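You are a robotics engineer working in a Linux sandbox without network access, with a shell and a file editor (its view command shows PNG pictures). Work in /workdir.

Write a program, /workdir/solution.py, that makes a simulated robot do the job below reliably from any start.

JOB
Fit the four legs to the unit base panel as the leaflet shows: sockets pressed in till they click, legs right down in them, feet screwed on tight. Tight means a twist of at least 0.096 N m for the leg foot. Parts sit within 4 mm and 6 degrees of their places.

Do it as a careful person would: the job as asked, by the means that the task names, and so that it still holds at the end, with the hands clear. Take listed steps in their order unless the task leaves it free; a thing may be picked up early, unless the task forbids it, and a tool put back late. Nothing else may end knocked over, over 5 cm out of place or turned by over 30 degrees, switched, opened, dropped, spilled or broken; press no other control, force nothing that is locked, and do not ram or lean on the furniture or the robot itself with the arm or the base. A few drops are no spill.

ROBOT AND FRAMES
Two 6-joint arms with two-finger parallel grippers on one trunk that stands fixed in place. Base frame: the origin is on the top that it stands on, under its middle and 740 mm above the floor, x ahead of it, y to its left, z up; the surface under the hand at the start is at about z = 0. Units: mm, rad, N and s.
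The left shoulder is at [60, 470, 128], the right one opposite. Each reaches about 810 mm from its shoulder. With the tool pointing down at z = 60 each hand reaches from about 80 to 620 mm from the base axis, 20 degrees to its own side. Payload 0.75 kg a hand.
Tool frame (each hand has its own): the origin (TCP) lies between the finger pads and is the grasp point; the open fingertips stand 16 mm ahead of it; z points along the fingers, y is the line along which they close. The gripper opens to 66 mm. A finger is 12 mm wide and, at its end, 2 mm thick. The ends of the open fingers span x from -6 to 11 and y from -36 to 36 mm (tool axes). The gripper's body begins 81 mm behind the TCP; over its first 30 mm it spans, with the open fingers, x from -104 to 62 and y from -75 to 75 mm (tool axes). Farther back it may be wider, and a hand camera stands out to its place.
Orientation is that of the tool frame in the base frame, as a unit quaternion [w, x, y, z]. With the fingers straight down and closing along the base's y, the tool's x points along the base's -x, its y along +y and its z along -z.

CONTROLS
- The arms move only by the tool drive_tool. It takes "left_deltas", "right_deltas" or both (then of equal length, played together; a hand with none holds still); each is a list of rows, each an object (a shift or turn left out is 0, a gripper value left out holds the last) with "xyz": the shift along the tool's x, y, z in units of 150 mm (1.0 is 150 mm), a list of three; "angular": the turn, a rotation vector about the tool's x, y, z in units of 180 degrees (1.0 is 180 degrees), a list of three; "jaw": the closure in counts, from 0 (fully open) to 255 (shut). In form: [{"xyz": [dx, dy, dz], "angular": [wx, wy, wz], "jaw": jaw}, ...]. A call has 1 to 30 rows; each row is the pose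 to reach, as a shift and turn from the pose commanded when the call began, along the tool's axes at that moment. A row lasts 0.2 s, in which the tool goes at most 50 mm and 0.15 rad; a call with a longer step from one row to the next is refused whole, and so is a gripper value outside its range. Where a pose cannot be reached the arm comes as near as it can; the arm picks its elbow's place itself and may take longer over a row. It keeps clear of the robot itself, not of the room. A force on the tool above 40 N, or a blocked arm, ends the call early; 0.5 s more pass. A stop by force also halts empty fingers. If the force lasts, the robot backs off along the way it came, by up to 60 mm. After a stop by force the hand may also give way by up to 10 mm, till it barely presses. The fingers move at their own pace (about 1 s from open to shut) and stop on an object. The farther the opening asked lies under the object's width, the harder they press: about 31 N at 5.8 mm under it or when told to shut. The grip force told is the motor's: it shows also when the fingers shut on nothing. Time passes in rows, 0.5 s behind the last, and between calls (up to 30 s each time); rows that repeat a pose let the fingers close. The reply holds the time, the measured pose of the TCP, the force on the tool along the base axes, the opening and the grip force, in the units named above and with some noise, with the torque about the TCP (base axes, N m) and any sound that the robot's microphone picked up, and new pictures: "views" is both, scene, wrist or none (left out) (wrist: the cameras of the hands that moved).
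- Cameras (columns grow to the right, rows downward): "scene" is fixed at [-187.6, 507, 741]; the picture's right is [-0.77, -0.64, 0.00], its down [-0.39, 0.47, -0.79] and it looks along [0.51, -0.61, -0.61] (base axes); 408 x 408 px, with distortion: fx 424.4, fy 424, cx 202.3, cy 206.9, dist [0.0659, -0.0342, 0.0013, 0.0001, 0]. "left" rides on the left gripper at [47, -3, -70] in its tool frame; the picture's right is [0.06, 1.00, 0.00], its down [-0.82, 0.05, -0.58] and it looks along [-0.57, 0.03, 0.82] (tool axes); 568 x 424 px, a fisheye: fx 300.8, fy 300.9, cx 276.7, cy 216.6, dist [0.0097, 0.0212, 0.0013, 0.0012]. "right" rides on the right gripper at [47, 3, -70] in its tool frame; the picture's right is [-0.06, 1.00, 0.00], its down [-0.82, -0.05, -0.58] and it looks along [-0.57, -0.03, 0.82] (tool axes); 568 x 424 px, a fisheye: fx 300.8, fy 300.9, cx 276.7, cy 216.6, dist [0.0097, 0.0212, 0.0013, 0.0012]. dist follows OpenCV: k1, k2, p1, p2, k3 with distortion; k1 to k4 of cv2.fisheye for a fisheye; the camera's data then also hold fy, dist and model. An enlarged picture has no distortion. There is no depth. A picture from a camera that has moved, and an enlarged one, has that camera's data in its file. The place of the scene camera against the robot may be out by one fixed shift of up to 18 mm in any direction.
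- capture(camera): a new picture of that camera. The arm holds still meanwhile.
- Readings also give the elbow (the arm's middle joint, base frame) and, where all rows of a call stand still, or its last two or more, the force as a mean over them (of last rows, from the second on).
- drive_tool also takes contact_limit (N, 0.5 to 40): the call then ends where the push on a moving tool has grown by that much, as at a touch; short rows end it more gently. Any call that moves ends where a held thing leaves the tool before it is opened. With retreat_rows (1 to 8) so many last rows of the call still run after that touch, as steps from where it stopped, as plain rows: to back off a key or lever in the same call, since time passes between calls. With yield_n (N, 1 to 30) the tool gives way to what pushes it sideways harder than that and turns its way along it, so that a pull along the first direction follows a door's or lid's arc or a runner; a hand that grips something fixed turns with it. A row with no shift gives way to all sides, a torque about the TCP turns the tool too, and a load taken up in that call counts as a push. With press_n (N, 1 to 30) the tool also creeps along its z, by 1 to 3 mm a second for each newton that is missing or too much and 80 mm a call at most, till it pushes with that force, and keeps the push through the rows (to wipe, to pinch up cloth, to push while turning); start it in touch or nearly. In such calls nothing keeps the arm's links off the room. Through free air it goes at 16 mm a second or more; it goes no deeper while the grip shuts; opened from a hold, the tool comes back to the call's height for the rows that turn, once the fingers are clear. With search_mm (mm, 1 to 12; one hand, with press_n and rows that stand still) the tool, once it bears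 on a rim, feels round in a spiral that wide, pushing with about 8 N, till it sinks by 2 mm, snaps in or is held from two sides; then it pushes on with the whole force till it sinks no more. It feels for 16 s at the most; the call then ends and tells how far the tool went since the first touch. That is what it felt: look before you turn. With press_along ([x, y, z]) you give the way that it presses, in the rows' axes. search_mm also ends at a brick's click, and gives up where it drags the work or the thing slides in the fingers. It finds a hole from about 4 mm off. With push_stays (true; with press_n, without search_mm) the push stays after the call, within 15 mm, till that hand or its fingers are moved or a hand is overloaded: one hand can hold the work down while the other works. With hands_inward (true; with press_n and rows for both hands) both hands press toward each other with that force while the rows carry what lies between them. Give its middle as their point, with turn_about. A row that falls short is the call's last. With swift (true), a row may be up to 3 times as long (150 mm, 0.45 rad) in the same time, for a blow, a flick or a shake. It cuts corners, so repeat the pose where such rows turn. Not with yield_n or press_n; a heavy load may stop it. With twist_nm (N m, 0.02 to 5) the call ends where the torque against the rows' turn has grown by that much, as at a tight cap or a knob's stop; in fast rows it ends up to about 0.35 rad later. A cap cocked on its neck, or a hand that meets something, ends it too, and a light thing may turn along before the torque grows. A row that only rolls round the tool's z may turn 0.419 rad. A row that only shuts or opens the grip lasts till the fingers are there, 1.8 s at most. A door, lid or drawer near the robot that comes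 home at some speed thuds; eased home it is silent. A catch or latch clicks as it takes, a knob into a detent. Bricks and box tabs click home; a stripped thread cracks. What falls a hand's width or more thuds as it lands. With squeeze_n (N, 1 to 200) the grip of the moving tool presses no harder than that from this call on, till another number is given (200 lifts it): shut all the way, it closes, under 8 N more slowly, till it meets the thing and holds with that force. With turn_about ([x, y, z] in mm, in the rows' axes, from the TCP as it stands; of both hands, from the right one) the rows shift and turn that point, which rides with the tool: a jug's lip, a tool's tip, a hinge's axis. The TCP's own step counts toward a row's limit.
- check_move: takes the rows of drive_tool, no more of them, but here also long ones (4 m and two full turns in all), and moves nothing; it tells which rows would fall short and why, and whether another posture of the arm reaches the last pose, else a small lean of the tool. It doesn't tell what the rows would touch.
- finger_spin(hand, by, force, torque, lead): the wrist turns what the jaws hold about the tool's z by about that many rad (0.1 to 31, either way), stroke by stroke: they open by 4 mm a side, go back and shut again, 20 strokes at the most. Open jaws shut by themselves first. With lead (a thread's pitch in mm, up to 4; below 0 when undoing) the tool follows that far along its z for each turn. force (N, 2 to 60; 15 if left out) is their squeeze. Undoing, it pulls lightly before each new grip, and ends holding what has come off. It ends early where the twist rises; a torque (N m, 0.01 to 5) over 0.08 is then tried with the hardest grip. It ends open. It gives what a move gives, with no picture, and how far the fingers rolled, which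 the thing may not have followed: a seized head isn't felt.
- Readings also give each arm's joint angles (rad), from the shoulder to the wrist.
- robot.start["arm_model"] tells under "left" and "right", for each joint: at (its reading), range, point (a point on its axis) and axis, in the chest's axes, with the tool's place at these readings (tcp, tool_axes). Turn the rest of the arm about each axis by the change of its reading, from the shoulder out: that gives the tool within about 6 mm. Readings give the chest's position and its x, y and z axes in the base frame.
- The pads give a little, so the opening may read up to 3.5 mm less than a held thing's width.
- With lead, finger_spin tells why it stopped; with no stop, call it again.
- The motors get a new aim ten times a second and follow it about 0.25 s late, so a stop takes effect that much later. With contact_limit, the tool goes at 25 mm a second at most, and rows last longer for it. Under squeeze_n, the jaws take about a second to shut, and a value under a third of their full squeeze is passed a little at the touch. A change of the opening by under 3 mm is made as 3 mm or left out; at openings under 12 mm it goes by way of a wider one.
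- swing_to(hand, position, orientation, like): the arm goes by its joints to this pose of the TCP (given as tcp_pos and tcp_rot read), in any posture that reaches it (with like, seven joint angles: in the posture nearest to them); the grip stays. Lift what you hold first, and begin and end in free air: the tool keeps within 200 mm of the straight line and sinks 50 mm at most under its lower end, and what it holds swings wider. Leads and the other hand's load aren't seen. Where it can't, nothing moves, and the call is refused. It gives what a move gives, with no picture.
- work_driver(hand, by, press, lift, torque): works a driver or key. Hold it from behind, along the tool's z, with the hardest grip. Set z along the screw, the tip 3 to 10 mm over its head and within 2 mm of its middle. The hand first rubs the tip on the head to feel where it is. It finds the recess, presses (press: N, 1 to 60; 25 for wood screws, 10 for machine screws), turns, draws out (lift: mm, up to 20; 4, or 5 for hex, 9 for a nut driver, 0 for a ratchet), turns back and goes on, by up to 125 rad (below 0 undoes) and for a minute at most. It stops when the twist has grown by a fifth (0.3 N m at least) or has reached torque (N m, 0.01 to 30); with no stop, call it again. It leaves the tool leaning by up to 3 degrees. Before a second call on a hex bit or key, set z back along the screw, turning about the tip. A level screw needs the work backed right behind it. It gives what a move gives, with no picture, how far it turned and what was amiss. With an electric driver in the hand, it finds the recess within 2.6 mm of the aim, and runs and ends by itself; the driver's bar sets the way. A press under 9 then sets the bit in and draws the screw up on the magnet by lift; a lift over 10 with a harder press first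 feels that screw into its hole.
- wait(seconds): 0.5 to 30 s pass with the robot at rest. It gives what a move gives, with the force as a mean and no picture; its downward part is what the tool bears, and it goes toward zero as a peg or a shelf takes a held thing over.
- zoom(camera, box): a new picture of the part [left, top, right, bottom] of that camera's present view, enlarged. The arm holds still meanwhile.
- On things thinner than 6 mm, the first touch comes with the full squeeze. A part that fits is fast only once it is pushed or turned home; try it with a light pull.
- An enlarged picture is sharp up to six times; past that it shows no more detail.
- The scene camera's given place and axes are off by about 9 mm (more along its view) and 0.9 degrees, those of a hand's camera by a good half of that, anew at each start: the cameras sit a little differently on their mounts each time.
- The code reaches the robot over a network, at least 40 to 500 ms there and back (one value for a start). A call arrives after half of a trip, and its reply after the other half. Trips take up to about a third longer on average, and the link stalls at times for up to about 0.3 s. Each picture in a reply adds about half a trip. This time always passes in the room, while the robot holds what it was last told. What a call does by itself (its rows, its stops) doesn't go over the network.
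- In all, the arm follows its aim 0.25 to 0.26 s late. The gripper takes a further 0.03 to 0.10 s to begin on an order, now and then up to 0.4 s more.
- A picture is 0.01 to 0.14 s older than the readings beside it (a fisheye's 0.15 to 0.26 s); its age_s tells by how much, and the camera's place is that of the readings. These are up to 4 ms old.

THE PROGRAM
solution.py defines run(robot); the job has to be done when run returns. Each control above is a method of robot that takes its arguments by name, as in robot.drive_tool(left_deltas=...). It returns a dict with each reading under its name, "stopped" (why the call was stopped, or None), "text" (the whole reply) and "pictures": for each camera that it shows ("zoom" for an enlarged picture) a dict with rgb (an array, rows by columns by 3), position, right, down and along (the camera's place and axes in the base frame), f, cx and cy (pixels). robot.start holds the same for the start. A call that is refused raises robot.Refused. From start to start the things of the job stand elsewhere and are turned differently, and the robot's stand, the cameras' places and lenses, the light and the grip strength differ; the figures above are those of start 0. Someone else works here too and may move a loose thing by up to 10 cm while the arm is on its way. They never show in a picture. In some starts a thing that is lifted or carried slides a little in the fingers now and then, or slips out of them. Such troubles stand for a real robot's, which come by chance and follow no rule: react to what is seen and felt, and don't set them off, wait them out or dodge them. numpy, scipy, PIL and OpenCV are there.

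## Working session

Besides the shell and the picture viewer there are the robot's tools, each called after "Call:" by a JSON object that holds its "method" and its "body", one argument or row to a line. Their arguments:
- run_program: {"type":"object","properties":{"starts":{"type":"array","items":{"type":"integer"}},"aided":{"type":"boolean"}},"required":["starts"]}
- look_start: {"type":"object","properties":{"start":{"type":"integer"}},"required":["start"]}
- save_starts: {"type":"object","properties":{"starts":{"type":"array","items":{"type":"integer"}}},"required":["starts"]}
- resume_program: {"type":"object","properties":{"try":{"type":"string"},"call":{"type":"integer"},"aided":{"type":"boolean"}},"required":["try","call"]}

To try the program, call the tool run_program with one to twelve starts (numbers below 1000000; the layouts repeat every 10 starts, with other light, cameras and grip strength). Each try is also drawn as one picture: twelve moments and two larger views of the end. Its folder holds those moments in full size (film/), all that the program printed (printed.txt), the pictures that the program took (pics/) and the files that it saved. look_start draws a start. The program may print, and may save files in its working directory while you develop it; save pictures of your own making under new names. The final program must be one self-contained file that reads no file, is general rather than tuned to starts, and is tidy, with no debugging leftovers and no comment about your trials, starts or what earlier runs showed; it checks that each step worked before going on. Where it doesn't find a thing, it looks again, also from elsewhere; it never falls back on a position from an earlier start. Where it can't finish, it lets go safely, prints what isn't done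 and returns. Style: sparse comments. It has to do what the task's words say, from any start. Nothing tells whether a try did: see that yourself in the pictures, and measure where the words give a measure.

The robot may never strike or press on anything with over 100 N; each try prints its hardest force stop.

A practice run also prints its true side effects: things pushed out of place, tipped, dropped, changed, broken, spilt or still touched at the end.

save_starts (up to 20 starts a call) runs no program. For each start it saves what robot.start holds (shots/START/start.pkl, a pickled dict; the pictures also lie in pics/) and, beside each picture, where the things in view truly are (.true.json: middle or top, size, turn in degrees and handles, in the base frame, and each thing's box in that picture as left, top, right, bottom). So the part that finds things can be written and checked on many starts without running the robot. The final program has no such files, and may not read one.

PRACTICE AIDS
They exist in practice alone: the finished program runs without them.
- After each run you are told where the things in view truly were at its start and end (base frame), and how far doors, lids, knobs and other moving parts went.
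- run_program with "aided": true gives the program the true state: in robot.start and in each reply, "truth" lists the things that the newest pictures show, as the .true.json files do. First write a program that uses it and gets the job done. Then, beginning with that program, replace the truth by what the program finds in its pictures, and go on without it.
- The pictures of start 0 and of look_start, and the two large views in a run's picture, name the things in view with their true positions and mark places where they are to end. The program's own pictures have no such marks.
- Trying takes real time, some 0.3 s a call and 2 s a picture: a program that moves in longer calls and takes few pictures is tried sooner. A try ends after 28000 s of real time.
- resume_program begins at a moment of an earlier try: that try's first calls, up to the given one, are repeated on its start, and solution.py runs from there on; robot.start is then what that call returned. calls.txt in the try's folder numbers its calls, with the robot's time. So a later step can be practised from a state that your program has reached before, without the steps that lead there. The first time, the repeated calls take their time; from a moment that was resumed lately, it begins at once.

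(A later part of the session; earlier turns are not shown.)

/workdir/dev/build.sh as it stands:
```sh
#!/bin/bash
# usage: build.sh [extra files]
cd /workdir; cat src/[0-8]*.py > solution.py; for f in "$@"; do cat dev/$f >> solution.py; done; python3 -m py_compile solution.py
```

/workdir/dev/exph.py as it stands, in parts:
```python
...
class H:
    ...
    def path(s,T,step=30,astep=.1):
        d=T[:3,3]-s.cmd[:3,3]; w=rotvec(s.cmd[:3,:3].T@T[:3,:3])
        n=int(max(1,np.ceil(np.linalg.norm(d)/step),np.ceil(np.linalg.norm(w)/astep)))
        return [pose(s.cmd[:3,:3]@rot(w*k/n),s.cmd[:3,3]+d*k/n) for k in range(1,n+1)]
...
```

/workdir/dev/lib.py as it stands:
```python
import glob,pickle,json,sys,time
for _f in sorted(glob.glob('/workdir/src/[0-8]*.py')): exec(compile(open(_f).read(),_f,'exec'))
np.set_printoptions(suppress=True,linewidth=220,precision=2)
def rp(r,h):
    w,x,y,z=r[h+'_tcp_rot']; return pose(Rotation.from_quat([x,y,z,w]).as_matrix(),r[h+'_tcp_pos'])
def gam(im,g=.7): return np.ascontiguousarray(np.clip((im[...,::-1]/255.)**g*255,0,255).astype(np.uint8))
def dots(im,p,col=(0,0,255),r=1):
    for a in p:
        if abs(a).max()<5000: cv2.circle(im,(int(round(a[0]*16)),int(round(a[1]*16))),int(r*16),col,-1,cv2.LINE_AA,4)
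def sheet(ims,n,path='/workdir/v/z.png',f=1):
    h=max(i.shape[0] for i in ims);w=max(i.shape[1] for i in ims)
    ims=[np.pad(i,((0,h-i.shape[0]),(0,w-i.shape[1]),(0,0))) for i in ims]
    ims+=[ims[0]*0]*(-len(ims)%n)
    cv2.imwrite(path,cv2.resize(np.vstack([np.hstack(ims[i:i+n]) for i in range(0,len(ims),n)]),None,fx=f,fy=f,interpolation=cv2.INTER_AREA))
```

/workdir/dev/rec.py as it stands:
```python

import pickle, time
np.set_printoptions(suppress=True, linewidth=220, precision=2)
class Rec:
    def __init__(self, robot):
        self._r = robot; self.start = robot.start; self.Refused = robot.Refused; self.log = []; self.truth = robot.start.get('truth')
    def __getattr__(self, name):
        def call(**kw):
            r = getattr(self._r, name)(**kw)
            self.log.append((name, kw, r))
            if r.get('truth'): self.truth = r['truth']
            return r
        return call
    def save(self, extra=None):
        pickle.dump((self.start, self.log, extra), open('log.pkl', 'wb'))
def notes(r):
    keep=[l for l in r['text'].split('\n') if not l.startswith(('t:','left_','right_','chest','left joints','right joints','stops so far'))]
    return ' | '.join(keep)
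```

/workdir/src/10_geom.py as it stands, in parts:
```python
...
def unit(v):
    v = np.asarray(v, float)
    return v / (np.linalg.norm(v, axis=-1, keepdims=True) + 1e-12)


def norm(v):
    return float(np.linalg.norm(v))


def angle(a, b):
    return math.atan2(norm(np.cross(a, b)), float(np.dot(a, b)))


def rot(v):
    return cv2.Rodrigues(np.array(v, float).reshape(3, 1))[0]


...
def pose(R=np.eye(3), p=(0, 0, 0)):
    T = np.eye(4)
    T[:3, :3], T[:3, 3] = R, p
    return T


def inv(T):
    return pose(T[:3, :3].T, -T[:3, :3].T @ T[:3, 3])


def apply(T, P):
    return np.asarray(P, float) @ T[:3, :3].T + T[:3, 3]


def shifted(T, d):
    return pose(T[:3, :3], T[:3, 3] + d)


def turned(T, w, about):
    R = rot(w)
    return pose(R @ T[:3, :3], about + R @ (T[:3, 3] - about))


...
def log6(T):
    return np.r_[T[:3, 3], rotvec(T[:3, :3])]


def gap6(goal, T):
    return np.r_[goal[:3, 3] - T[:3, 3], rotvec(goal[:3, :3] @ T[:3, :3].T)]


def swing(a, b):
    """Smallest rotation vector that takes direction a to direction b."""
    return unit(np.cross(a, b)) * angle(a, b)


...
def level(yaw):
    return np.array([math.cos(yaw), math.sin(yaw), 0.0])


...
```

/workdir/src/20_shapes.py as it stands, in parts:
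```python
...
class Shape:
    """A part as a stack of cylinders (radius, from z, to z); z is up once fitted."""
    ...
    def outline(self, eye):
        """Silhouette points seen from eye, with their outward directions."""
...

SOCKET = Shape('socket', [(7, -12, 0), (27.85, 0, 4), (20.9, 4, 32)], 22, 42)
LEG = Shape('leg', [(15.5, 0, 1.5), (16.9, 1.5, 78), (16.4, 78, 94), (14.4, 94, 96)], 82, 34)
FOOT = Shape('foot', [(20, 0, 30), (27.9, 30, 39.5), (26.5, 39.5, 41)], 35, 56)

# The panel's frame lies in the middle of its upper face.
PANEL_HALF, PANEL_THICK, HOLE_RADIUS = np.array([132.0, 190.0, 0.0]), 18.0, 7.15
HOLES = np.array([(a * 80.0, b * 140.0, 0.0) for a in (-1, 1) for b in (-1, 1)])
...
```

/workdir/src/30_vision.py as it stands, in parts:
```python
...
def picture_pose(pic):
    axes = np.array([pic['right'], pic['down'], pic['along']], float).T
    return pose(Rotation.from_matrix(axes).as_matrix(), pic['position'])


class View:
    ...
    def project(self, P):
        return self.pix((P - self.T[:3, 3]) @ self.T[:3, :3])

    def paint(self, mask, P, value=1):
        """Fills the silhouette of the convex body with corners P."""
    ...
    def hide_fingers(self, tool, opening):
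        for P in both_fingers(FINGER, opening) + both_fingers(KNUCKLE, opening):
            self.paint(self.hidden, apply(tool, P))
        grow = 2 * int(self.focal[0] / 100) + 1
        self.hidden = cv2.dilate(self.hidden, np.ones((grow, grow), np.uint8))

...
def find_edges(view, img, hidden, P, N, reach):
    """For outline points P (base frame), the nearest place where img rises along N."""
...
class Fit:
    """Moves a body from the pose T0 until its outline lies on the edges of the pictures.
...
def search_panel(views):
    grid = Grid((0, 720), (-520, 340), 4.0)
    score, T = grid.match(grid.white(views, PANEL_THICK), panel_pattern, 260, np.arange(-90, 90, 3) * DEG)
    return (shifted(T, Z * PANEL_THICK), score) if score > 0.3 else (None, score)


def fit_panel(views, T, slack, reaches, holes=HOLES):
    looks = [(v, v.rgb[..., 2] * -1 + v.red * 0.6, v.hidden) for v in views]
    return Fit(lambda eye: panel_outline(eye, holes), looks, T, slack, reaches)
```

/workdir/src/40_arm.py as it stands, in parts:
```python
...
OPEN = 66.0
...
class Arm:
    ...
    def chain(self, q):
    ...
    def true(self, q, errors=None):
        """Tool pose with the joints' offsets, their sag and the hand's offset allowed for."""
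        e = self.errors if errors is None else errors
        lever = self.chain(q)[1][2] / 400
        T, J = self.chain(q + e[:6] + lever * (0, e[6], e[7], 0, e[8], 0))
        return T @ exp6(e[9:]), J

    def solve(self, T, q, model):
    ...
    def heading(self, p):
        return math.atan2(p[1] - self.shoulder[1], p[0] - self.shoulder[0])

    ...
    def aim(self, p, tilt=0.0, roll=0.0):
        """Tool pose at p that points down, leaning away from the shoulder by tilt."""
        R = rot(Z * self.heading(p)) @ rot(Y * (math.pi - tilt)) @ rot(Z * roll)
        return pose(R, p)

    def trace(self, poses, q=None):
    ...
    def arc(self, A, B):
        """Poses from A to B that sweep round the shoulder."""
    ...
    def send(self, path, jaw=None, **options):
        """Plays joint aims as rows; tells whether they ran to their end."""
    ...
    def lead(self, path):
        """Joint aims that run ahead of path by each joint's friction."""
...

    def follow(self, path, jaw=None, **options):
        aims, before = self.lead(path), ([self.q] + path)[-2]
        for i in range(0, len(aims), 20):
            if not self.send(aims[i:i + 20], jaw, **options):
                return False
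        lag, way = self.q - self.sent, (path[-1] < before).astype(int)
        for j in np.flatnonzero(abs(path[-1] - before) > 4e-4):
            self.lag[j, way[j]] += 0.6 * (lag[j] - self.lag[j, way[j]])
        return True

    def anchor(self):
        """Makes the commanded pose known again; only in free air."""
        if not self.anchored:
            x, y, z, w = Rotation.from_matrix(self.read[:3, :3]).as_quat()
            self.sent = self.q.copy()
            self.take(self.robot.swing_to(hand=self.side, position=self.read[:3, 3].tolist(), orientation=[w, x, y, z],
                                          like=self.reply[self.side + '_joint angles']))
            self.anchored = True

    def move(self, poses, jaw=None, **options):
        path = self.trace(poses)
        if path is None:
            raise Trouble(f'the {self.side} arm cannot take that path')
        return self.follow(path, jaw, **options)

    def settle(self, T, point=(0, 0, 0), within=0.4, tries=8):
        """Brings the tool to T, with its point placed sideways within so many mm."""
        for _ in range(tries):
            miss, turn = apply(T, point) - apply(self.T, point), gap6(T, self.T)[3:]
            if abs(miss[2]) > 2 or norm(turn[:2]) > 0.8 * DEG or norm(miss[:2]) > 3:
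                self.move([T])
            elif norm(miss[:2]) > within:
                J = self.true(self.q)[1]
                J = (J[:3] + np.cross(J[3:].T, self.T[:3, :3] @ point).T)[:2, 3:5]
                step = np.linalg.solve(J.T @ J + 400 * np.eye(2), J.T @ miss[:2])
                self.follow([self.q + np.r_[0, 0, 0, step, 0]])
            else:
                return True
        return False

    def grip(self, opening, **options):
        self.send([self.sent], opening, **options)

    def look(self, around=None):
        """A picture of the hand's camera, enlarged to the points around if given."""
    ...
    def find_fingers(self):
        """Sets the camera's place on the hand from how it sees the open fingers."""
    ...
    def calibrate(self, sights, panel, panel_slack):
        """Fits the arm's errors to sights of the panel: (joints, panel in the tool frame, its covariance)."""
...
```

View /workdir/v/z.png

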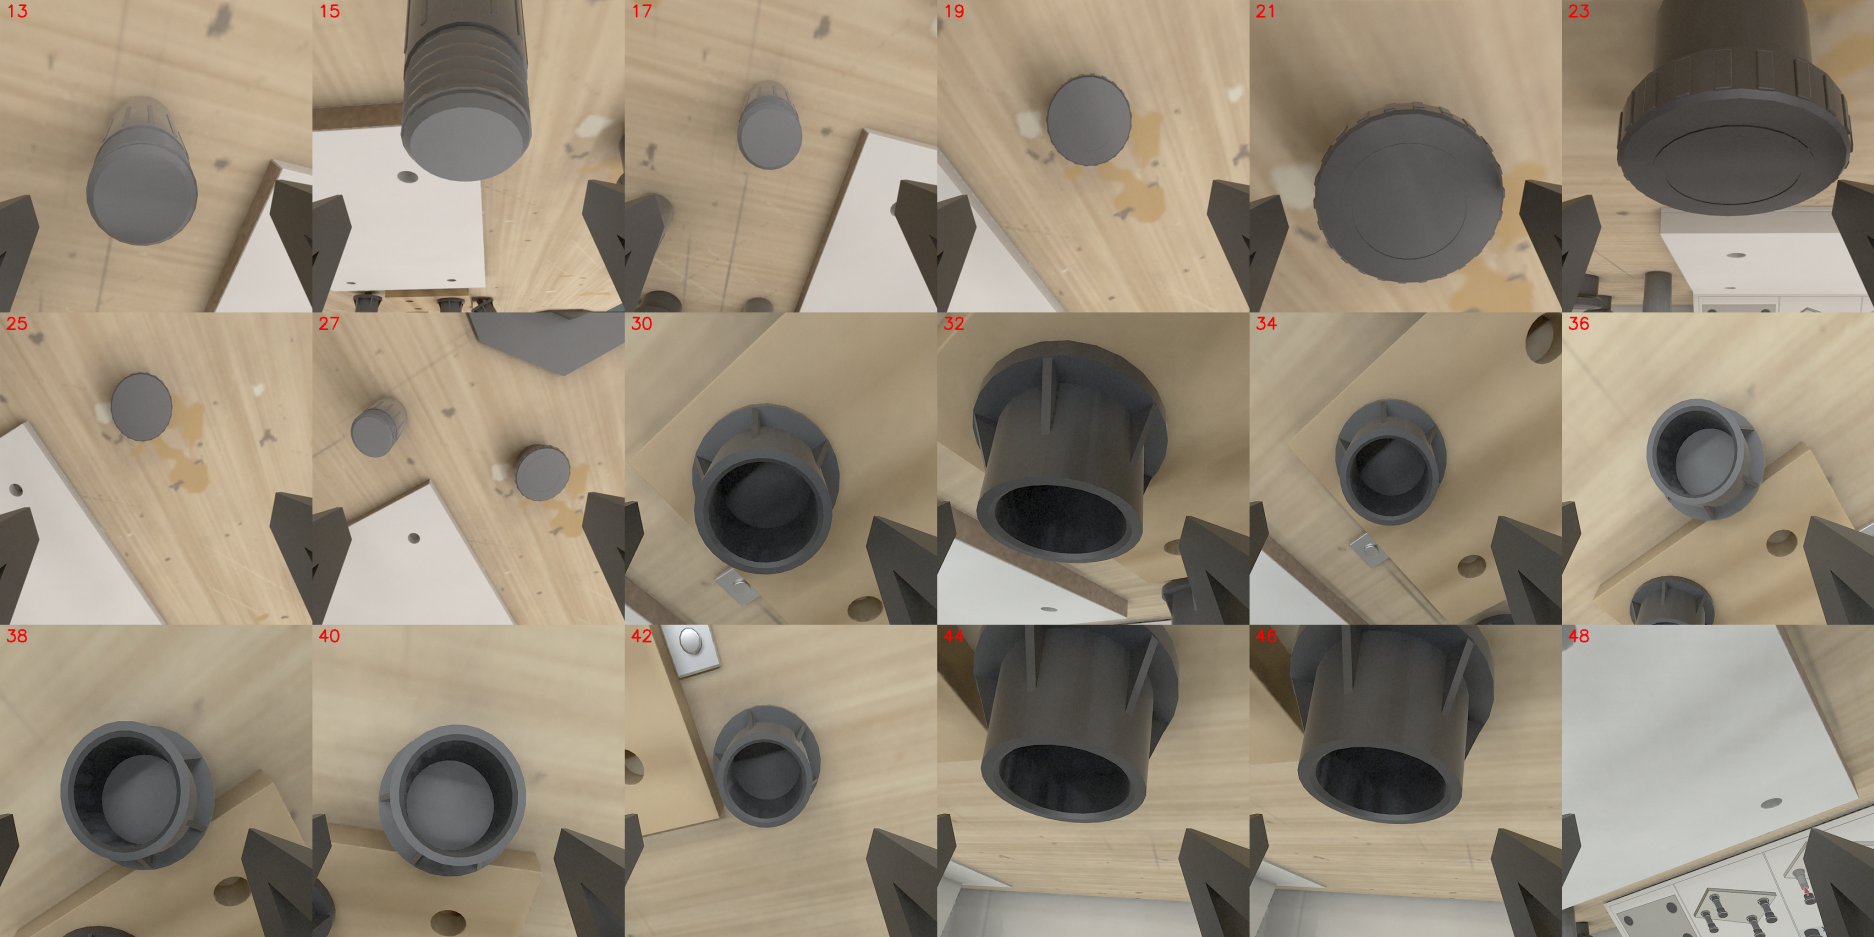

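```bash
cd /workdir; python3 - <<'E'
import json
d=json.load(open('shots/0/pics/000_scene.true.json')) if __import__('os').path.exists('shots/0/pics/000_scene.true.json') else None
import glob; print(glob.glob('shots/0/pics/*'))
print(d)
E
cat > dev/b2.py <<'E'
exec(open('/workdir/dev/lib.py').read())
start,LOG=pickle.load(open('runs/004_start0/log.pkl','rb'))
def getv(i):
    l=LOG[i]; pic=l['r']['pictures']['zoom']; v=View(pic,picture_pose(pic)); v.hide_fingers(rp(l['r'],l['h']),66); return v
cases=[(13,LEG,(270,-415,0)),(15,LEG,(270,-415,0)),(21,FOOT,(149,-296,0)),(23,FOOT,(149,-296,0)),(30,SOCKET,(338,138,18)),(32,SOCKET,(338,138,18)),(42,SOCKET,(439,293,12)),(44,SOCKET,(439,293,12))]
ims=[]
for i,S,p in cases:
    v=getv(i)
    F=max((Fit(S.outline,[(v,v.red,v.hidden)],pose(p=p),[15,15,15,.1,.1,.01],(12,8,5,3,1.5,.8),pose(p=np.array(p)+(x,y,0))) for x in(-8,0,8) for y in (-8,0,8)),key=lambda f:f.support)
    print(i,F.count,F.support,log6(F.T)*[1,1,1,57,57,57])
    im=gam(LOG[i]['r']['pictures']['zoom']['rgb'],.55)
    P,N=S.outline(apply(inv(F.T),v.T[:3,3])); dots(im,v.project(apply(F.T,P)))
    ims.append(im)
sheet(ims,4,f=.85)
E
python3 dev/b2.py
```

```text
['shots/0/pics/000_scene.png', 'shots/0/pics/000_left.json', 'shots/0/pics/000_left.png', 'shots/0/pics/000_scene.json', 'shots/0/pics/000_scene.true.json', 'shots/0/pics/000_right.true.json', 'shots/0/pics/000_right.png', 'shots/0/pics/000_left.true.json', 'shots/0/pics/000_right.json']
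{'time_s': 0.0, 'things': [{'name': 'unit leg', 'centre': [376.0, -496.0, 48.0], 'size': [34.0, 34.0, 96.0], 'yaw': 143.0, 'tilt': 0, 'foot_top_z': [0.0, 96.0], 'box': [263, 143, 277, 175]}, {'name': 'unit leg', 'centre': [270.0, -415.0, 48.0], 'size': [34.0, 34.0, 96.0], 'yaw': -88.0, 'tilt': 0, 'foot_top_z': [0.0, 96.0], 'box': [279, 165, 294, 199]}, {'name': 'unit leg', 'centre': [475.0, -380.0, 48.0], 'size': [34.0, 34.0, 96.0], 'yaw': -103.0, 'tilt': 0, 'foot_top_z': [0.0, 96.0], 'box': [216, 148, 228, 180]}, {'name': 'unit leg', 'centre': [568.0, -394.0, 48.0], 'size': [34.0, 34.0, 96.0], 'yaw': -180.0, 'tilt': 0, 'foot_top_z': [0.0, 96.0], 'box': [196, 137, 207, 168]}, {'name': 'leg socket', 'centre': [439.0, 293.0, 22.0], 'size': [56.0, 56.0, 44.0], 'yaw': 123.0, 'tilt': 0, 'foot_top_z': [0.0, 44.0], 'box': [22, 300, 52, 326]}, {'name': 'leg foot', 'centre': [417.0, -670.0, 21.0], 'size': [56.0, 56.0, 41.0], 'yaw': -141.0, 'tilt': 0, 'foot_top_z': [0.0, 41.0], 'box': [278, 132, 296, 149]}, {'name': 'leg socket', 'centre': [501.0, 120.0, 22.0], 'size': [56.0, 56.0, 44.0], 'yaw': 113.0, 'tilt': 0, 'foot_top_z': [0.0, 44.0], 'box': [74, 244, 99, 268]}, {'name': 'leg foot', 'centre': [149.0, -296.0, 21.0], 'size': [56.0, 56.0, 41.0], 'yaw': -32.0, 'tilt': 0, 'foot_top_z': [0.0, 41.0], 'box': [292, 215, 315, 240]}, {'name': 'leg socket', 'centre': [274.0, 215.0, 22.0], 'size': [56.0, 56.0, 44.0], 'yaw': -89.0, 'tilt': 29, 'foot_top_z': [-13.0, 57.0], 'box': [105, 319, 134, 349]}, {'name': 'leg foot', 'centre': [493.0, -486.0, 21.0], 'size': [56.0, 56.0, 41.0], 'yaw': -34.0, 'tilt': 0, 'foot_top_z': [0.0, 41.0], 'box': [229, 146, 246, 165]}, {'name': 'leg socket', 'centre': [338.0, 138.0, 28.0], 'size': [56.0, 56.0, 44.0], 'yaw': -90.0, 'tilt': 0, 'foot_top_z': [6.0, 50.0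], 'box': [114, 277, 140, 305]}, {'name': 'leg foot', 'centre': [689.0, -534.0, 21.0], 'size': [56.0, 56.0, 41.0], 'yaw': 80.0, 'tilt': 0, 'foot_top_z': [0.0, 41.0], 'box': [192, 125, 208, 141]}, {'name': 'unit base panel', 'centre': [400.0, -150.0, 9.0], 'size': [380.0, 264.0, 18.0], 'yaw': -90.0, 'tilt': 0, 'foot_top_z': [0.0, 18.0], 'box': [104, 172, 272, 289]}]}
13 160 0.935672514619883 [ 266.76 -417.22    5.79   -0.85   -1.02    0.02]
15 103 0.9626168224299065 [ 264.65 -428.11   -0.2    -1.87    1.35    0.  ]
21 100 0.9803921568627451 [ 147.61 -296.37    6.73    0.57   -1.25   -0.  ]
23 92 0.7931034482758621 [ 142.87 -289.18    2.08    2.55    1.55    0.01]
30 110 1.0 [332.75 138.55  22.9    0.1   -0.96   0.02]
32 112 0.9180327868852459 [331.61 139.37  19.44   2.27  -1.28  -0.07]
42 101 0.9181818181818182 [434.39 291.93  16.46   0.73   0.16  -0.01]
44 86 0.8113207547169812 [433.86 293.18  12.27   5.05  -1.19   0.03]
```

View /workdir/v/z.png

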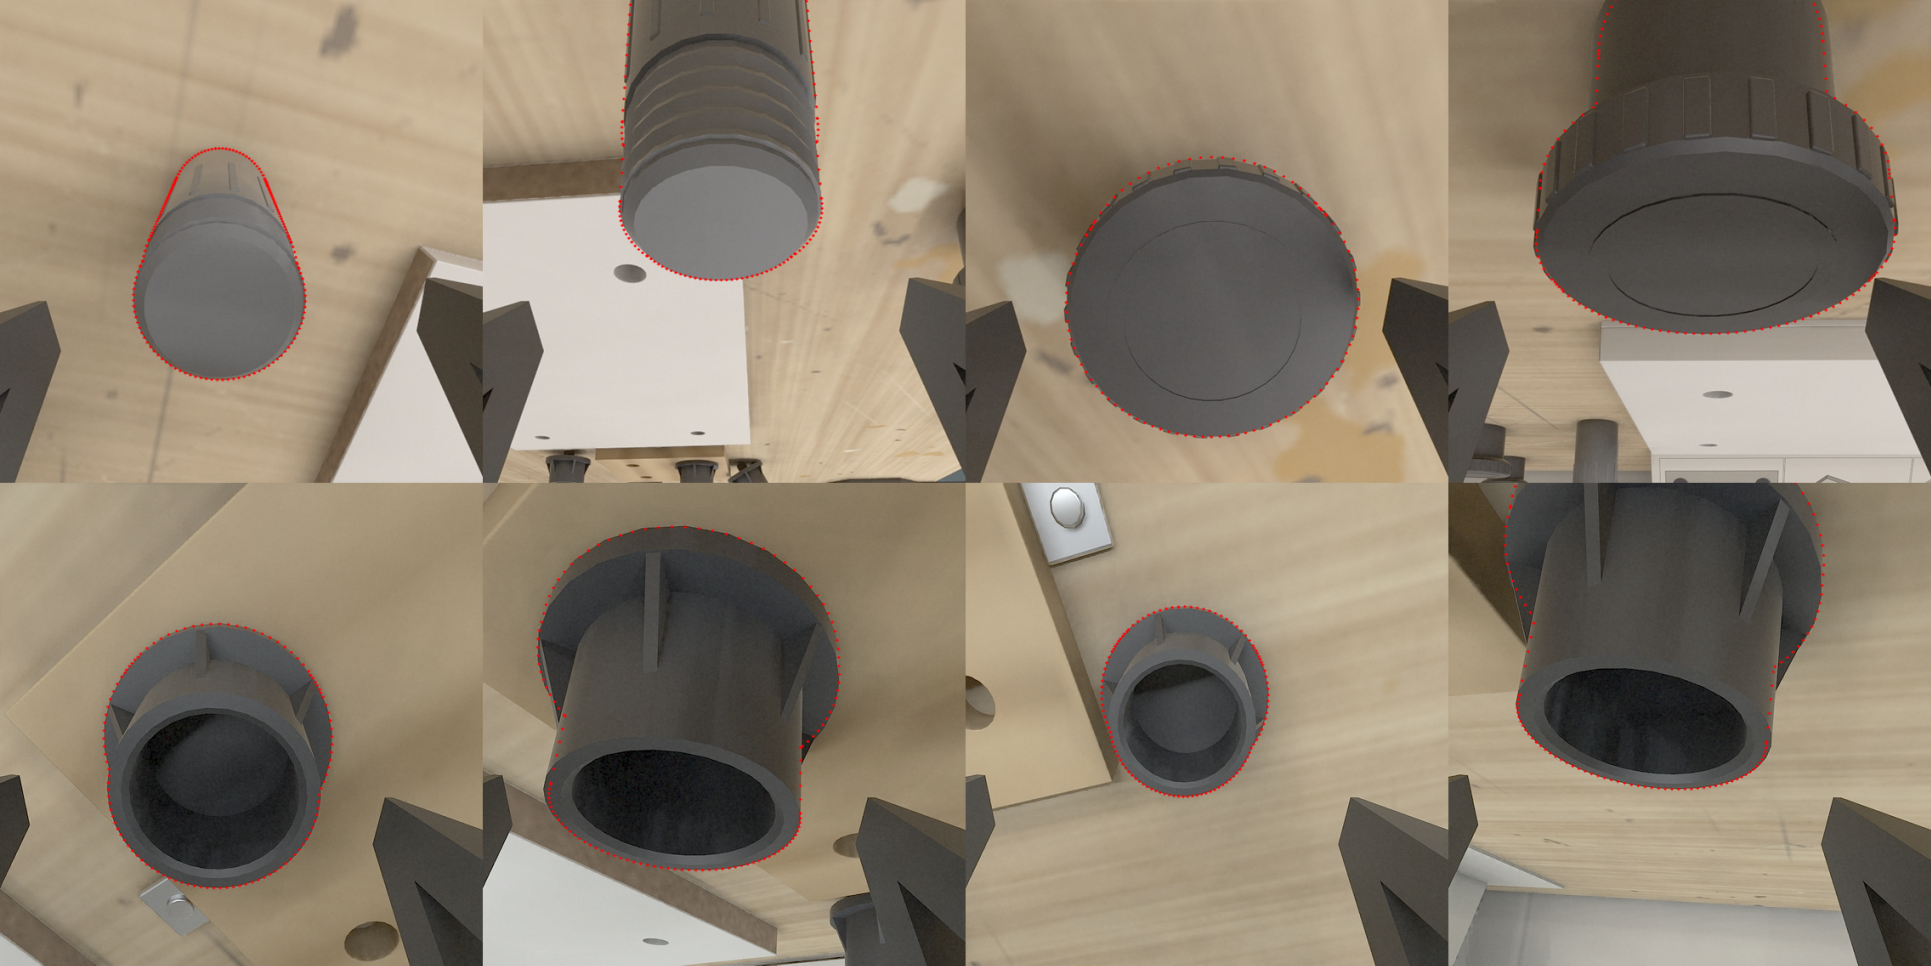

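```bash
cd /workdir; cat > dev/b3.py <<'E'
exec(open('/workdir/dev/lib.py').read())
start,LOG=pickle.load(open('runs/004_start0/log.pkl','rb'))
def getv(i):
    l=LOG[i]; pic=l['r']['pictures']['zoom']; v=View(pic,picture_pose(pic)); v.hide_fingers(rp(l['r'],l['h']),66); return v
def cost(S,v,T):
    F=Fit(S.outline,[(v,v.red,v.hidden)],T,[15,15,15,.1,.1,.01],(2,1.2,.8))
    P,N=S.outline(apply(inv(F.T),v.T[:3,3]))
    q,n,scale,seen,ok=find_edges(v,v.red,v.hidden,apply(F.T,P),N@F.T[:3,:3].T,1.5)
    m=np.sum((q-v.project(apply(F.T,P)))*n,1)/scale
    m=np.where(ok,m,1.5)[seen]
    return np.mean(m*m/(m*m+.09)),F.T
def fitdims(mk,x,cases,steps=(.6,.3,.15)):
    S=mk(x); vs=[]
    for i,p,R in cases:
        v=getv(i); T0=pose(R,p)
        F=max((Fit(S.outline,[(v,v.red,v.hidden)],T0,[15,15,15,.1,.1,.01],(12,8,5,3,1.5,.8),shifted(T0,(a,b,0))) for a in(-8,0,8) for b in (-8,0,8)),key=lambda f:f.support)
        vs.append([v,F.T])
    def tot(x):
        S=mk(x); r=[cost(S,v,T) for v,T in vs]; return np.mean([a for a,b in r]),r
    best,r=tot(x); print(best,[round(a,2) for a,b in r])
    for st in steps:
        for rep in range(3):
            imp=False
            for k in range(len(x)):
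                for s in (st,-st):
                    y=x.copy(); y[k]+=s; c,r2=tot(y)
                    if c<best-1e-4:
                        best,x,r,imp=c,y,r2,True
                        for w,(a,T) in zip(vs,r): w[1]=T
                        break
            if not imp: break
        print(st,best,x,[round(a,2) for a,b in r])
    for (i,_,_),(v,T) in zip(cases,vs): print(i,log6(T)*[1,1,1,57,57,57])
I=np.eye(3)
fitdims(lambda x:Shape('s',[(7,-12,0),(27.9,0,x[0]),(x[1],x[0],x[2])],0,0),np.array([4,21.3,32.]),[(i,p,I) for i,p in [(30,(338,138,18)),(32,(338,138,18)),(34,(338,138,18)),(42,(439,293,12)),(44,(439,293,12))]])
fitdims(lambda x:Shape('f',[(x[0],0,x[1]),(27.8,x[1],x[2]),(x[3],x[2],41)],0,0),np.array([20.5,30,39.5,26.5]),[(i,(149,-296,0),I) for i in (19,21,23,27)])
fitdims(lambda x:Shape('l',[(15.5,0,1.5),(x[0],1.5,78),(x[1],78,x[2]),(x[3],x[2],96)],0,0),np.array([16.7,16.4,94,14.4]),[(i,(270,-415,0),I) for i in (13,15,17,27)])
E
python3 dev/b3.py
```

```text
0.11342630510216348 [np.float64(0.03), np.float64(0.17), np.float64(0.03), np.float64(0.12), np.float64(0.21)]
0.6 0.09887332708185712 [ 4.6 21.3 32. ] [np.float64(0.03), np.float64(0.11), np.float64(0.04), np.float64(0.12), np.float64(0.2)]
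0.3 0.09713814642611447 [ 4.3 21.3 31.7] [np.float64(0.03), np.float64(0.11), np.float64(0.04), np.float64(0.12), np.float64(0.19)]
0.15 0.0872368633656406 [ 4.75 21.45 31.85] [np.float64(0.03), np.float64(0.08), np.float64(0.03), np.float64(0.13), np.float64(0.16)]
30 [332.85 138.47  21.69   0.64  -0.4    0.17]
32 [331.9  139.11  19.1    2.54  -2.26  -0.02]
34 [333.1  138.83  21.7    0.53  -0.49  -0.19]
42 [434.54 291.89  15.29   0.78  -0.24  -0.09]
44 [434.32 292.95  11.85   4.17  -1.73  -0.05]
0.27593270751767424 [np.float64(0.27), np.float64(0.3), np.float64(0.27), np.float64(0.26)]
0.6 0.24193101574313203 [21.1 31.2 40.1 26.5] [np.float64(0.27), np.float64(0.3), np.float64(0.14), np.float64(0.26)]
0.3 0.24193101574313203 [21.1 31.2 40.1 26.5] [np.float64(0.27), np.float64(0.3), np.float64(0.14), np.float64(0.26)]
0.15 0.24193101574313203 [21.1 31.2 40.1 26.5] [np.float64(0.27), np.float64(0.3), np.float64(0.14), np.float64(0.26)]
19 [ 151.22 -298.77    8.2    -0.64   -0.83    0.28]
21 [ 147.5  -296.5     6.44    0.52   -1.12   -0.02]
23 [ 142.88 -289.18    1.92    2.55    0.43    0.11]
27 [ 164.22 -306.69    7.29   -0.96   -1.46    0.05]
0.24573672433967547 [np.float64(0.18), np.float64(0.22), np.float64(0.28), np.float64(0.3)]
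0.6 0.22403059347507798 [16.7 16.4 93.4 14.4] [np.float64(0.18), np.float64(0.14), np.float64(0.28), np.float64(0.29)]
0.3 0.21262459393986988 [16.7 16.4 93.1 14.1] [np.float64(0.17), np.float64(0.12), np.float64(0.28), np.float64(0.28)]
0.15 0.21262459393986988 [16.7 16.4 93.1 14.1] [np.float64(0.17), np.float64(0.12), np.float64(0.28), np.float64(0.28)]
13 [ 266.33 -417.3     6.88   -0.89   -0.83   -0.08]
15 [ 264.45 -430.16    0.32   -3.18    1.49   -0.06]
17 [ 267.01 -418.83    7.99   -0.66   -0.99    0.04]
27 [ 271.22 -426.91   11.67   -0.31   -1.38    0.15]
```

```bash
cd /workdir; python3 - <<'E'
import re
s=open('src/20_shapes.py').read()
a=s.index("SOCKET = Shape"); b=s.index("# The panel's frame")
s=s[:a]+"""SOCKET = Shape('socket', [(7, -12, 0), (27.9, 0, 4.8), (21.45, 4.8, 32)], 26, 43)
LEG = Shape('leg', [(15.5, 0, 1.5), (16.75, 1.5, 78), (16.4, 78, 93.2), (14.2, 93.2, 96)], 76, 34)
FOOT = Shape('foot', [(21, 0, 31), (27.8, 31, 40), (26.5, 40, 41)], 36, 56)

"""+s[b:]
open('src/20_shapes.py','w').write(s)
s=open('src/40_arm.py').read()
a=s.index("    def follow("); b=s.index("    def anchor(")
s=s[:a]+'''    def follow(self, path, jaw=None, **options):
        aims, before = self.lead(path), ([self.q] + path)[-2]
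        for i in range(0, len(aims), 20):
            if not self.send(aims[i:i + 20], jaw, **options):
                return False
        lag, way = self.q - self.sent, (path[-1] < before).astype(int)
        for j in np.flatnonzero(abs(path[-1] - before) > 0.015):
            known = self.lag[j, way[j]]
            self.lag[j, way[j]] += np.clip(0.3 * (lag[j] - known), -0.003, 0.003)
        return True

'''+s[b:]
a=s.index("    def settle("); b=s.index("    def grip(")
s=s[:a]+'''    def nudge(self, T, point=None, **options):
        """Adds what is missing to the joints' aims; with a point of the tool, only what brings that to its place."""
        J = self.true(self.q)[1]
        if point is None:
            step = np.linalg.solve(J, gap6(T, self.T))
        else:
            J = J[:3] + np.cross(J[3:].T, self.T[:3, :3] @ point).T
            step = np.r_[np.linalg.solve(J[:, :3], apply(T, point) - apply(self.T, point)), 0, 0, 0]
        return self.send([self.sent + step], **options)

    def ease(self, T, point):
        """Comes down to T from above and one side, so that no joint has to turn back against its friction."""
        way = Z * 16 + np.cross(Z, level(self.heading(T[:3, 3]))) * 5
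        self.move(self.arc(self.T, shifted(T, way * 1.8)) + [shifted(T, way)])
        self.nudge(shifted(T, way * 0.6))
        for share in (0.3, 0.1, 0):
            self.nudge(shifted(T, way * share), point)
        return apply(T, point) - apply(self.T, point)

'''+s[b:]
open('src/40_arm.py','w').write(s)
E
cat > dev/cal.py <<'E'

def park(a):
    a.move(a.arc(a.T,a.aim(a.shoulder*[1,1,0]+[300,0,260])))
def setup(robot):
    arms=[Arm(robot,s) for s in ('right','left')]
    pic=robot.start['pictures']['scene']
    panel,score=search_panel([View(pic,picture_pose(pic))])
    for a in arms: a.anchor(); park(a)
    rng=np.random.default_rng(1)
    for a in arms:
        c=panel[:3,3]; u=unit((c-a.shoulder)*[1,1,0]); d=norm((c-a.shoulder)[:2]); S=a.shoulder*[1,1,0]
        sights=[]
        for k in range(7):
            if k==0: T=a.aim(S+u*min(d,470)+Z*210,.1)
            else:
                while True:
                    p=np.array([rng.uniform(150,560),rng.uniform(-450,50) if a.side=='right' else rng.uniform(-100,350),rng.uniform(150,260)])
                    T=a.aim(p,rng.uniform(-.3,.6),rng.uniform(-1.3,1.3))
                    cam=T@a.mount
                    if p[0]<panel[0,3]+110 and angle(c-cam[:3,3],cam[:3,2]-.35*cam[:3,1])<.4 and a.trace(a.arc(a.T,T)): break
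            a.move(a.arc(a.T,T)); a.send([a.sent])
            if k==0: print('fingers',a.find_fingers())
            v=a.look()
            P=panel
            if k<3:
                P,score=search_panel([v])
                if P is None: print('no panel',score); P=panel
            F=fit_panel([v],P,[30,30,15,.06,.06,.06],(25,15,8,4,2,1) if k<3 else (12,8,4,2,1))
            if k>4: print(a.side,k,F.count,'%.2f'%F.support,gap6(F.T,panel)*[1,1,1,57.3,57.3,57.3])
            if F.support>.5 and F.count>80:
                sights.append((a.q,inv(a.T)@F.T,F.cov)); panel=a.calibrate(sights,panel,50 if a.side=='right' else 10)
        a.panel=panel; print(log6(panel),(a.lag*1e3).round().ravel())
        park(a)
    return arms
def d6(x): return x*[1,1,1,57.3,57.3,57.3]
def show(a,tag):
    r=a.reply; s=a.side
    print('%-9s'%tag,r['t'],'tcp',a.T[:3,3].round(1),'cmd-',(a.chain(a.sent)[0]-a.read)[:3,3].round(1),'F',r[s+'_wrist_force'],'M',r[s+'_moment'],'w',r[s+'_width'],r[s+'_finger_force'],r['stopped'] or '',notes(r))
def grasp(a,S,Tp,tilt,roll):
    p=apply(Tp,Z*S.grip_z)
    T=a.aim(p,tilt,0)
    return turned(turned(T,Z*roll,p),swing(Z,Tp[:3,2]),p)
def fit_part(a,S,Tp,slack=(8,8,5,.1,.1,.01),reach=(8,5,3,1.5,.8),hide=None):
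    v=a.look(apply(Tp,S.rims.reshape(-1,3)*[1.3,1.3,1]))
    F=Fit(S.outline,[(v,v.red,v.hidden)],Tp,slack,reach)
    return F
def pick(a,S,Tp,tilt,roll,**kw):
    G=grasp(a,S,Tp,tilt,roll)
    up=S.high-S.grip_z+45
    a.move(a.arc(a.T,shifted(G,Z*(up+80)))+[shifted(G,Z*(up+40)),shifted(G,Z*up)],jaw=OPEN); a.send([a.sent])
    F=fit_part(a,S,Tp); print('seen',S.name,F.count,'%.2f'%F.support,d6(gap6(F.T,Tp)))
    Tp=pose(Tp[:3,:3],F.T[:3,3]); G=grasp(a,S,Tp,tilt,roll)
    print('ease',a.ease(G,np.zeros(3)),d6(gap6(G,a.T))[3:]); show(a,'at')
    a.grip(0,**kw); show(a,'shut')
    hold=inv(a.T)@Tp
    a.move([shifted(a.T,Z*h) for h in (3,8,15,30,60,90,120)]); show(a,'lifted')
    F=fit_part(a,S,a.T@hold,(3,3,3,.1,.1,.01),(4,2,1.2,.8)); print('held',F.count,'%.2f'%F.support,d6(log6(inv(a.T@hold)@F.T)),d6(np.sqrt(np.diag(F.cov))))
    return inv(a.T)@F.T
def over(a,hold,p,roll):
    T=inv(hold); y=T[:3,1]
    return pose(rot(Z*(a.heading(p)+roll+math.pi/2-math.atan2(y[1],y[0]))),p)@T
def mask(v,S,Tp):
    for r in S.rims: v.paint(v.hidden,apply(Tp,r*[1.05,1.05,1]))
def things(robot,name):
    r=robot.capture(camera='scene')
    for t in r['truth']:
        if name in t['name']: print('   truth',t['name'],t['centre'],t['yaw'],t['tilt'])
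def see_panel(a,S,hold):
    v=a.look(); mask(v,S,a.T@hold)
    F=fit_panel([v],a.panel,[6,6,3,.02,.02,.02],(6,4,2,1)); print('panel',F.count,'%.2f'%F.support,d6(gap6(F.T,a.panel)))
    return F.T
E
cat > dev/exp5.py <<'E'
def run(robot):
    robot=Rec(robot)
    try:
        R,L=setup(robot)
        a=L; hold=pick(a,SOCKET,pose(p=(338,138,18)),.25,0)
        h=apply(a.panel,HOLES[1]); T=over(a,hold,h+Z*14,0)
        a.move(a.arc(a.T,shifted(T,Z*30+T[:3,0]*[-45,-45,0]))); a.send([a.sent])
        h=apply(see_panel(a,SOCKET,hold),HOLES[1]); T=over(a,hold,h+Z*14,0); tip=apply(hold,-12*Z)
        print('hole',h,'ease',a.ease(T,tip),d6(gap6(T,a.T))[3:]); show(a,'above')
        a.look()
        for k in range(14):
            a.nudge(shifted(T,-Z*2*(k+1)),tip) if k<2 else a.send([a.sent+np.linalg.solve(a.true(a.q)[1],[0,0,-2,0,0,0])])
            show(a,'down'); print('     tip',apply(a.T,tip)-h)
        a.look(); things(robot,'socket')
        a.grip(OPEN); show(a,'open')
        a.anchor(); a.move([shifted(a.T,Z*h) for h in (3,8,15,30,60,90,120)]); a.look()
        park(a);things(robot,'')
    finally:
        robot.save()
E
dev/build.sh rec.py cal.py exp5.py
```

```text
(no output)
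```

Call:
{"method": "run_program", "body": {
  "starts": [0],
  "aided": true
}}

```text
start 0: the program ran to its end; ended at 130 s after 94 calls; force stops 0; side effects: none; picture: runs/007_start0/film.png
truly, at the start (base frame, mm): unit leg middle [376.0, -496.0, 48.0], turned 143.0 degrees; unit leg middle [270.0, -415.0, 48.0], turned -88.0 degrees; unit leg middle [475.0, -380.0, 48.0], turned -103.0 degrees; unit leg middle [568.0, -394.0, 48.0], turned -180.0 degrees; leg socket middle [439.0, 293.0, 22.0], turned 123.0 degrees; leg foot middle [417.0, -670.0, 21.0], turned -141.0 degrees; leg socket middle [501.0, 120.0, 22.0], turned 113.0 degrees; leg foot middle [149.0, -296.0, 21.0], turned -32.0 degrees; leg socket middle [274.0, 215.0, 22.0], turned -89.0 degrees; leg foot middle [493.0, -486.0, 21.0], turned -34.0 degrees; leg socket middle [338.0, 138.0, 28.0], turned -90.0 degrees; leg foot middle [689.0, -534.0, 21.0], turned 80.0 degrees; unit base panel middle [400.0, -150.0, 9.0], turned -90.0 degrees
truly, at the end (base frame, mm): unit leg middle [376.0, -496.0, 48.0], turned 143.0 degrees; unit leg middle [270.0, -415.0, 48.0], turned -88.0 degrees; unit leg middle [475.0, -380.0, 48.0], turned -103.0 degrees; unit leg middle [568.0, -394.0, 48.0], turned -180.0 degrees; leg socket middle [439.0, 293.0, 22.0], turned 123.0 degrees; leg foot middle [417.0, -670.0, 21.0], turned -141.0 degrees; leg socket middle [501.0, 120.0, 22.0], turned 113.0 degrees; leg foot middle [149.0, -296.0, 21.0], turned -32.0 degrees; leg socket middle [274.0, 215.0, 22.0], turned -89.0 degrees; leg foot middle [493.0, -486.0, 21.0], turned -34.0 degrees; leg socket middle [325.0, -21.0, 40.0], turned -103.0 degrees; leg foot middle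 [689.0, -534.0, 21.0], turned 80.0 degrees; unit base panel middle [400.0, -150.0, 9.0], turned -90.0 degrees
-4.0, 6.8] M [0.42, 0.23, 0.03] w 41.1 30.9  
     tip [ 1.01 -2.97  2.6 ]
down      110.3 tcp [320.1 -13.4  55.3] cmd- [ 1.  -1.5  3.1] F [1.6, -3.2, 8.5] M [0.43, 0.28, 0.02] w 41.1 30.4  
     tip [ 0.92 -2.66  0.4 ]
down      111.2 tcp [320.1 -13.5  55.3] cmd- [ 1.  -1.4  1.1] F [-1.1, 1.7, 8.6] M [0.37, 0.24, 0.01] w 41.1 31.2  
     tip [ 0.92 -2.76  0.4 ]
down      112.2 tcp [320.6 -14.   55.4] cmd- [ 0.5 -0.9 -0.9] F [4.8, -9.7, 12.9] M [0.43, 0.28, 0.03] w 41.1 30.3  
     tip [ 1.47 -3.47  0.42]
down      113.2 tcp [321.  -14.9  55.3] cmd- [ 0.1 -0.  -2.8] F [6.2, -10.4, 15.6] M [0.49, 0.35, -0.02] w 41.1 31.2  
     tip [ 2.05 -4.48  0.33]
down      114.1 tcp [321.2 -15.3  55.3] cmd- [-0.1  0.4 -4.8] F [2.3, -4.4, 13.3] M [0.46, 0.34, -0.01] w 41.1 30.1  
     tip [ 2.29 -4.98  0.34]
down      115.1 tcp [321.6 -16.1  55.1] cmd- [-0.4  1.2 -6.6] F [5.1, -9.5, 16.8] M [0.49, 0.32, -0.01] w 41.1 30.8  
     tip [ 2.64 -5.98  0.16]
down      116.0 tcp [321.8 -16.5  55.1] cmd- [-0.6  1.6 -8.6] F [2.4, -2.6, 13.4] M [0.45, 0.33, -0.01] w 41.1 30.7  
     tip [ 2.9  -6.42  0.17]
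down      116.9 tcp [322.3 -17.2  55.2] cmd- [ -1.1   2.3 -10.7] F [2.7, -4.1, 18.2] M [0.46, 0.34, -0.01] w 41.1 30.7  
     tip [ 3.43 -7.22  0.28]
down      117.9 tcp [322.5 -18.   55.1] cmd- [ -1.4   3.2 -12.6] F [4.6, -9.6, 21.0] M [0.52, 0.24, -0.02] w 41.1 30.1  
     tip [ 3.79 -8.19  0.2 ]
down      118.8 tcp [322.8 -18.5  55.1] cmd- [ -1.7   3.7 -14.6] F [4.6, -9.7, 21.3] M [0.43, 0.34, 0.0] w 41.1 30.4  
     tip [ 4.14 -8.89  0.22]
   truth leg socket [439.0, 293.0, 22.0] 123.0 0
   truth leg socket [501.0, 120.0, 22.0] 113.0 0
   truth leg socket [274.0, 215.0, 22.0] -89.0 29
   truth leg socket [324.0, -18.0, 40.0] -102.0 2
open      120.9 tcp [320.1 -13.2  37.4] cmd- [ 1.  -1.6  3. ] F [1.2, -1.5, 5.2] M [0.29, 0.05, -0.03] w 66.0 0.0  
   truth unit leg [376.0, -496.0, 48.0] 143.0 0
   truth unit leg [270.0, -415.0, 48.0] -88.0 0
   truth unit leg [475.0, -380.0, 48.0] -103.0 0
   truth unit leg [568.0, -394.0, 48.0] -180.0 0
   truth leg socket [439.0, 293.0, 22.0] 123.0 0
   truth leg foot [417.0, -670.0, 21.0] -141.0 0
   truth leg socket [501.0, 120.0, 22.0] 113.0 0
   truth leg foot [149.0, -296.0, 21.0] -32.0 0
   truth leg socket [274.0, 215.0, 22.0] -89.0 29
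   truth leg foot [493.0, -486.0, 21.0] -34.0 0
   truth leg socket [325.0, -21.0, 40.0] -103.0 0
   truth leg foot [689.0, -534.0, 21.0] 80.0 0
   truth unit base panel [400.0, -150.0, 9.0] -90.0 0
```

```bash
cd /workdir; head -32 runs/007_start0/printed.txt | cut -c1-230; cat > dev/pics.py <<'E'
import sys
exec(open('/workdir/dev/lib.py').read())
d=sys.argv[1]; fs=sorted(glob.glob(f'/workdir/runs/{d}*/pics/*.png'))
sel=sys.argv[2]; n=int(sys.argv[3]) if len(sys.argv)>3 else 4; f=float(sys.argv[4]) if len(sys.argv)>4 else .6
import os
if ':' in sel: fs=eval('fs[%s]'%sel)
else: fs=[x for x in fs if int(os.path.basename(x).split('_')[0]) in eval(sel+',')]
ims=[]
for x in fs:
    im=gam(cv2.imread(x)[...,::-1],.6); cv2.putText(im,os.path.basename(x)[:-4],(5,25),0,.9,(0,0,255),2); ims.append(im)
sheet(ims,n,f=f)
E
python3 dev/pics.py 007 -9: 4 .7
```

```text
fingers True
right 5 238 1.00 [-0.48 -0.2  -0.25  0.02  0.02  0.01]
right 6 329 0.99 [-0.21  1.06  0.26  0.17  0.22  0.21]
[ 396.12 -148.84   18.      0.      0.      0.  ] [-3.  2.  1. 31. -5.  7. -3.  3. -2.  9. -4.  2.]
fingers True
left 5 296 1.00 [-0.75  0.51 -1.13  0.07  0.16 -0.08]
left 6 335 0.99 [ 0.32 -0.25  0.78 -0.02  0.07  0.04]
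[ 398.8  -151.99   18.      0.      0.     -0.01] [-3.  3.  2. 35. -6. 10. -3.  3. -2.  7. -7.  5.]
seen socket 115 1.00 [ 0.41 -1.76  0.65 -0.18 -0.3  -0.  ]
ease [ 0.74 -0.89  0.85] [-0.8  -0.57  0.25]
at        92.2 tcp [337.7 137.1  43.8] cmd- [ 1.7 -3.8  3.7] F [-4.8, 6.7, 4.0] M [0.34, 0.29, -0.01] w 66.0 0.0  
shut      94.1 tcp [337.5 137.2  43. ] cmd- [ 1.9 -3.9  4.5] F [-2.5, 4.4, 2.6] M [0.23, 0.26, 0.03] w 41.1 31.3  
lifted    96.2 tcp [336.7 138.2 160. ] cmd- [ 1.5 -1.3 21.1] F [0.6, -0.1, -8.3] M [-0.23, -0.25, 0.03] w 41.1 30.9  
held 85 1.00 [-0.03  0.2  -0.38  0.15 -0.22  0.  ] [0.11 0.13 0.09 0.76 0.66 0.57]
panel 203 0.97 [-0.21 -0.09  0.09  0.05 -0.01 -0.07]
hole [319.82 -11.39  18.19] ease [-0.59  1.63 -5.82] [-0.36  0.09 -0.06]
above     105.2 tcp [319.7 -12.2  62.8] cmd- [ 2.7 -6.1 21.8] F [-3.9, 7.7, -3.8] M [0.08, 0.14, 0.0] w 41.1 30.8  
down      106.6 tcp [320.5 -13.8  65.2] cmd- [ 1.7 -3.6 11.5] F [-8.7, 16.4, -3.8] M [-0.35, -0.3, 0.0] w 41.1 31.4  
     tip [ 1.54 -3.42 10.24]
down      107.5 tcp [320.4 -13.9  60.9] cmd- [ 0.7 -1.   3.6] F [-3.4, 7.0, 0.9] M [-0.4, -0.18, 0.02] w 41.1 30.7  
     tip [ 1.23 -3.29  5.92]
down      108.4 tcp [320.1 -13.5  59.2] cmd- [ 1.1 -1.4  3.2] F [3.2, -4.0, 5.4] M [0.21, 0.16, -0.01] w 41.1 30.8  
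     tip [ 0.84 -2.74  4.3 ]
down      109.3 tcp [320.2 -13.7  57.5] cmd- [ 0.9 -1.2  2.9] F [1.1, -4.0, 6.8] M [0.42, 0.23, 0.03] w 41.1 30.9  
     tip [ 1.01 -2.97  2.6 ]
down      110.3 tcp [320.1 -13.4  55.3] cmd- [ 1.  -1.5  3.1] F [1.6, -3.2, 8.5] M [0.43, 0.28, 0.02] w 41.1 30.4  
     tip [ 0.92 -2.66  0.4 ]
down      111.2 tcp [320.1 -13.5  55.3] cmd- [ 1.  -1.4  1.1] F [-1.1, 1.7, 8.6] M [0.37, 0.24, 0.01] w 41.1 31.2  
     tip [ 0.92 -2.76  0.4 ]
down      112.2 tcp [320.6 -14.   55.4] cmd- [ 0.5 -0.9 -0.9] F [4.8, -9.7, 12.9] M [0.43, 0.28, 0.03] w 41.1 30.3  
     tip [ 1.47 -3.47  0.42]
down      113.2 tcp [321.  -14.9  55.3] cmd- [ 0.1 -0.  -2.8] F [6.2, -10.4, 15.6] M [0.49, 0.35, -0.02] w 41.1 31.2  
```

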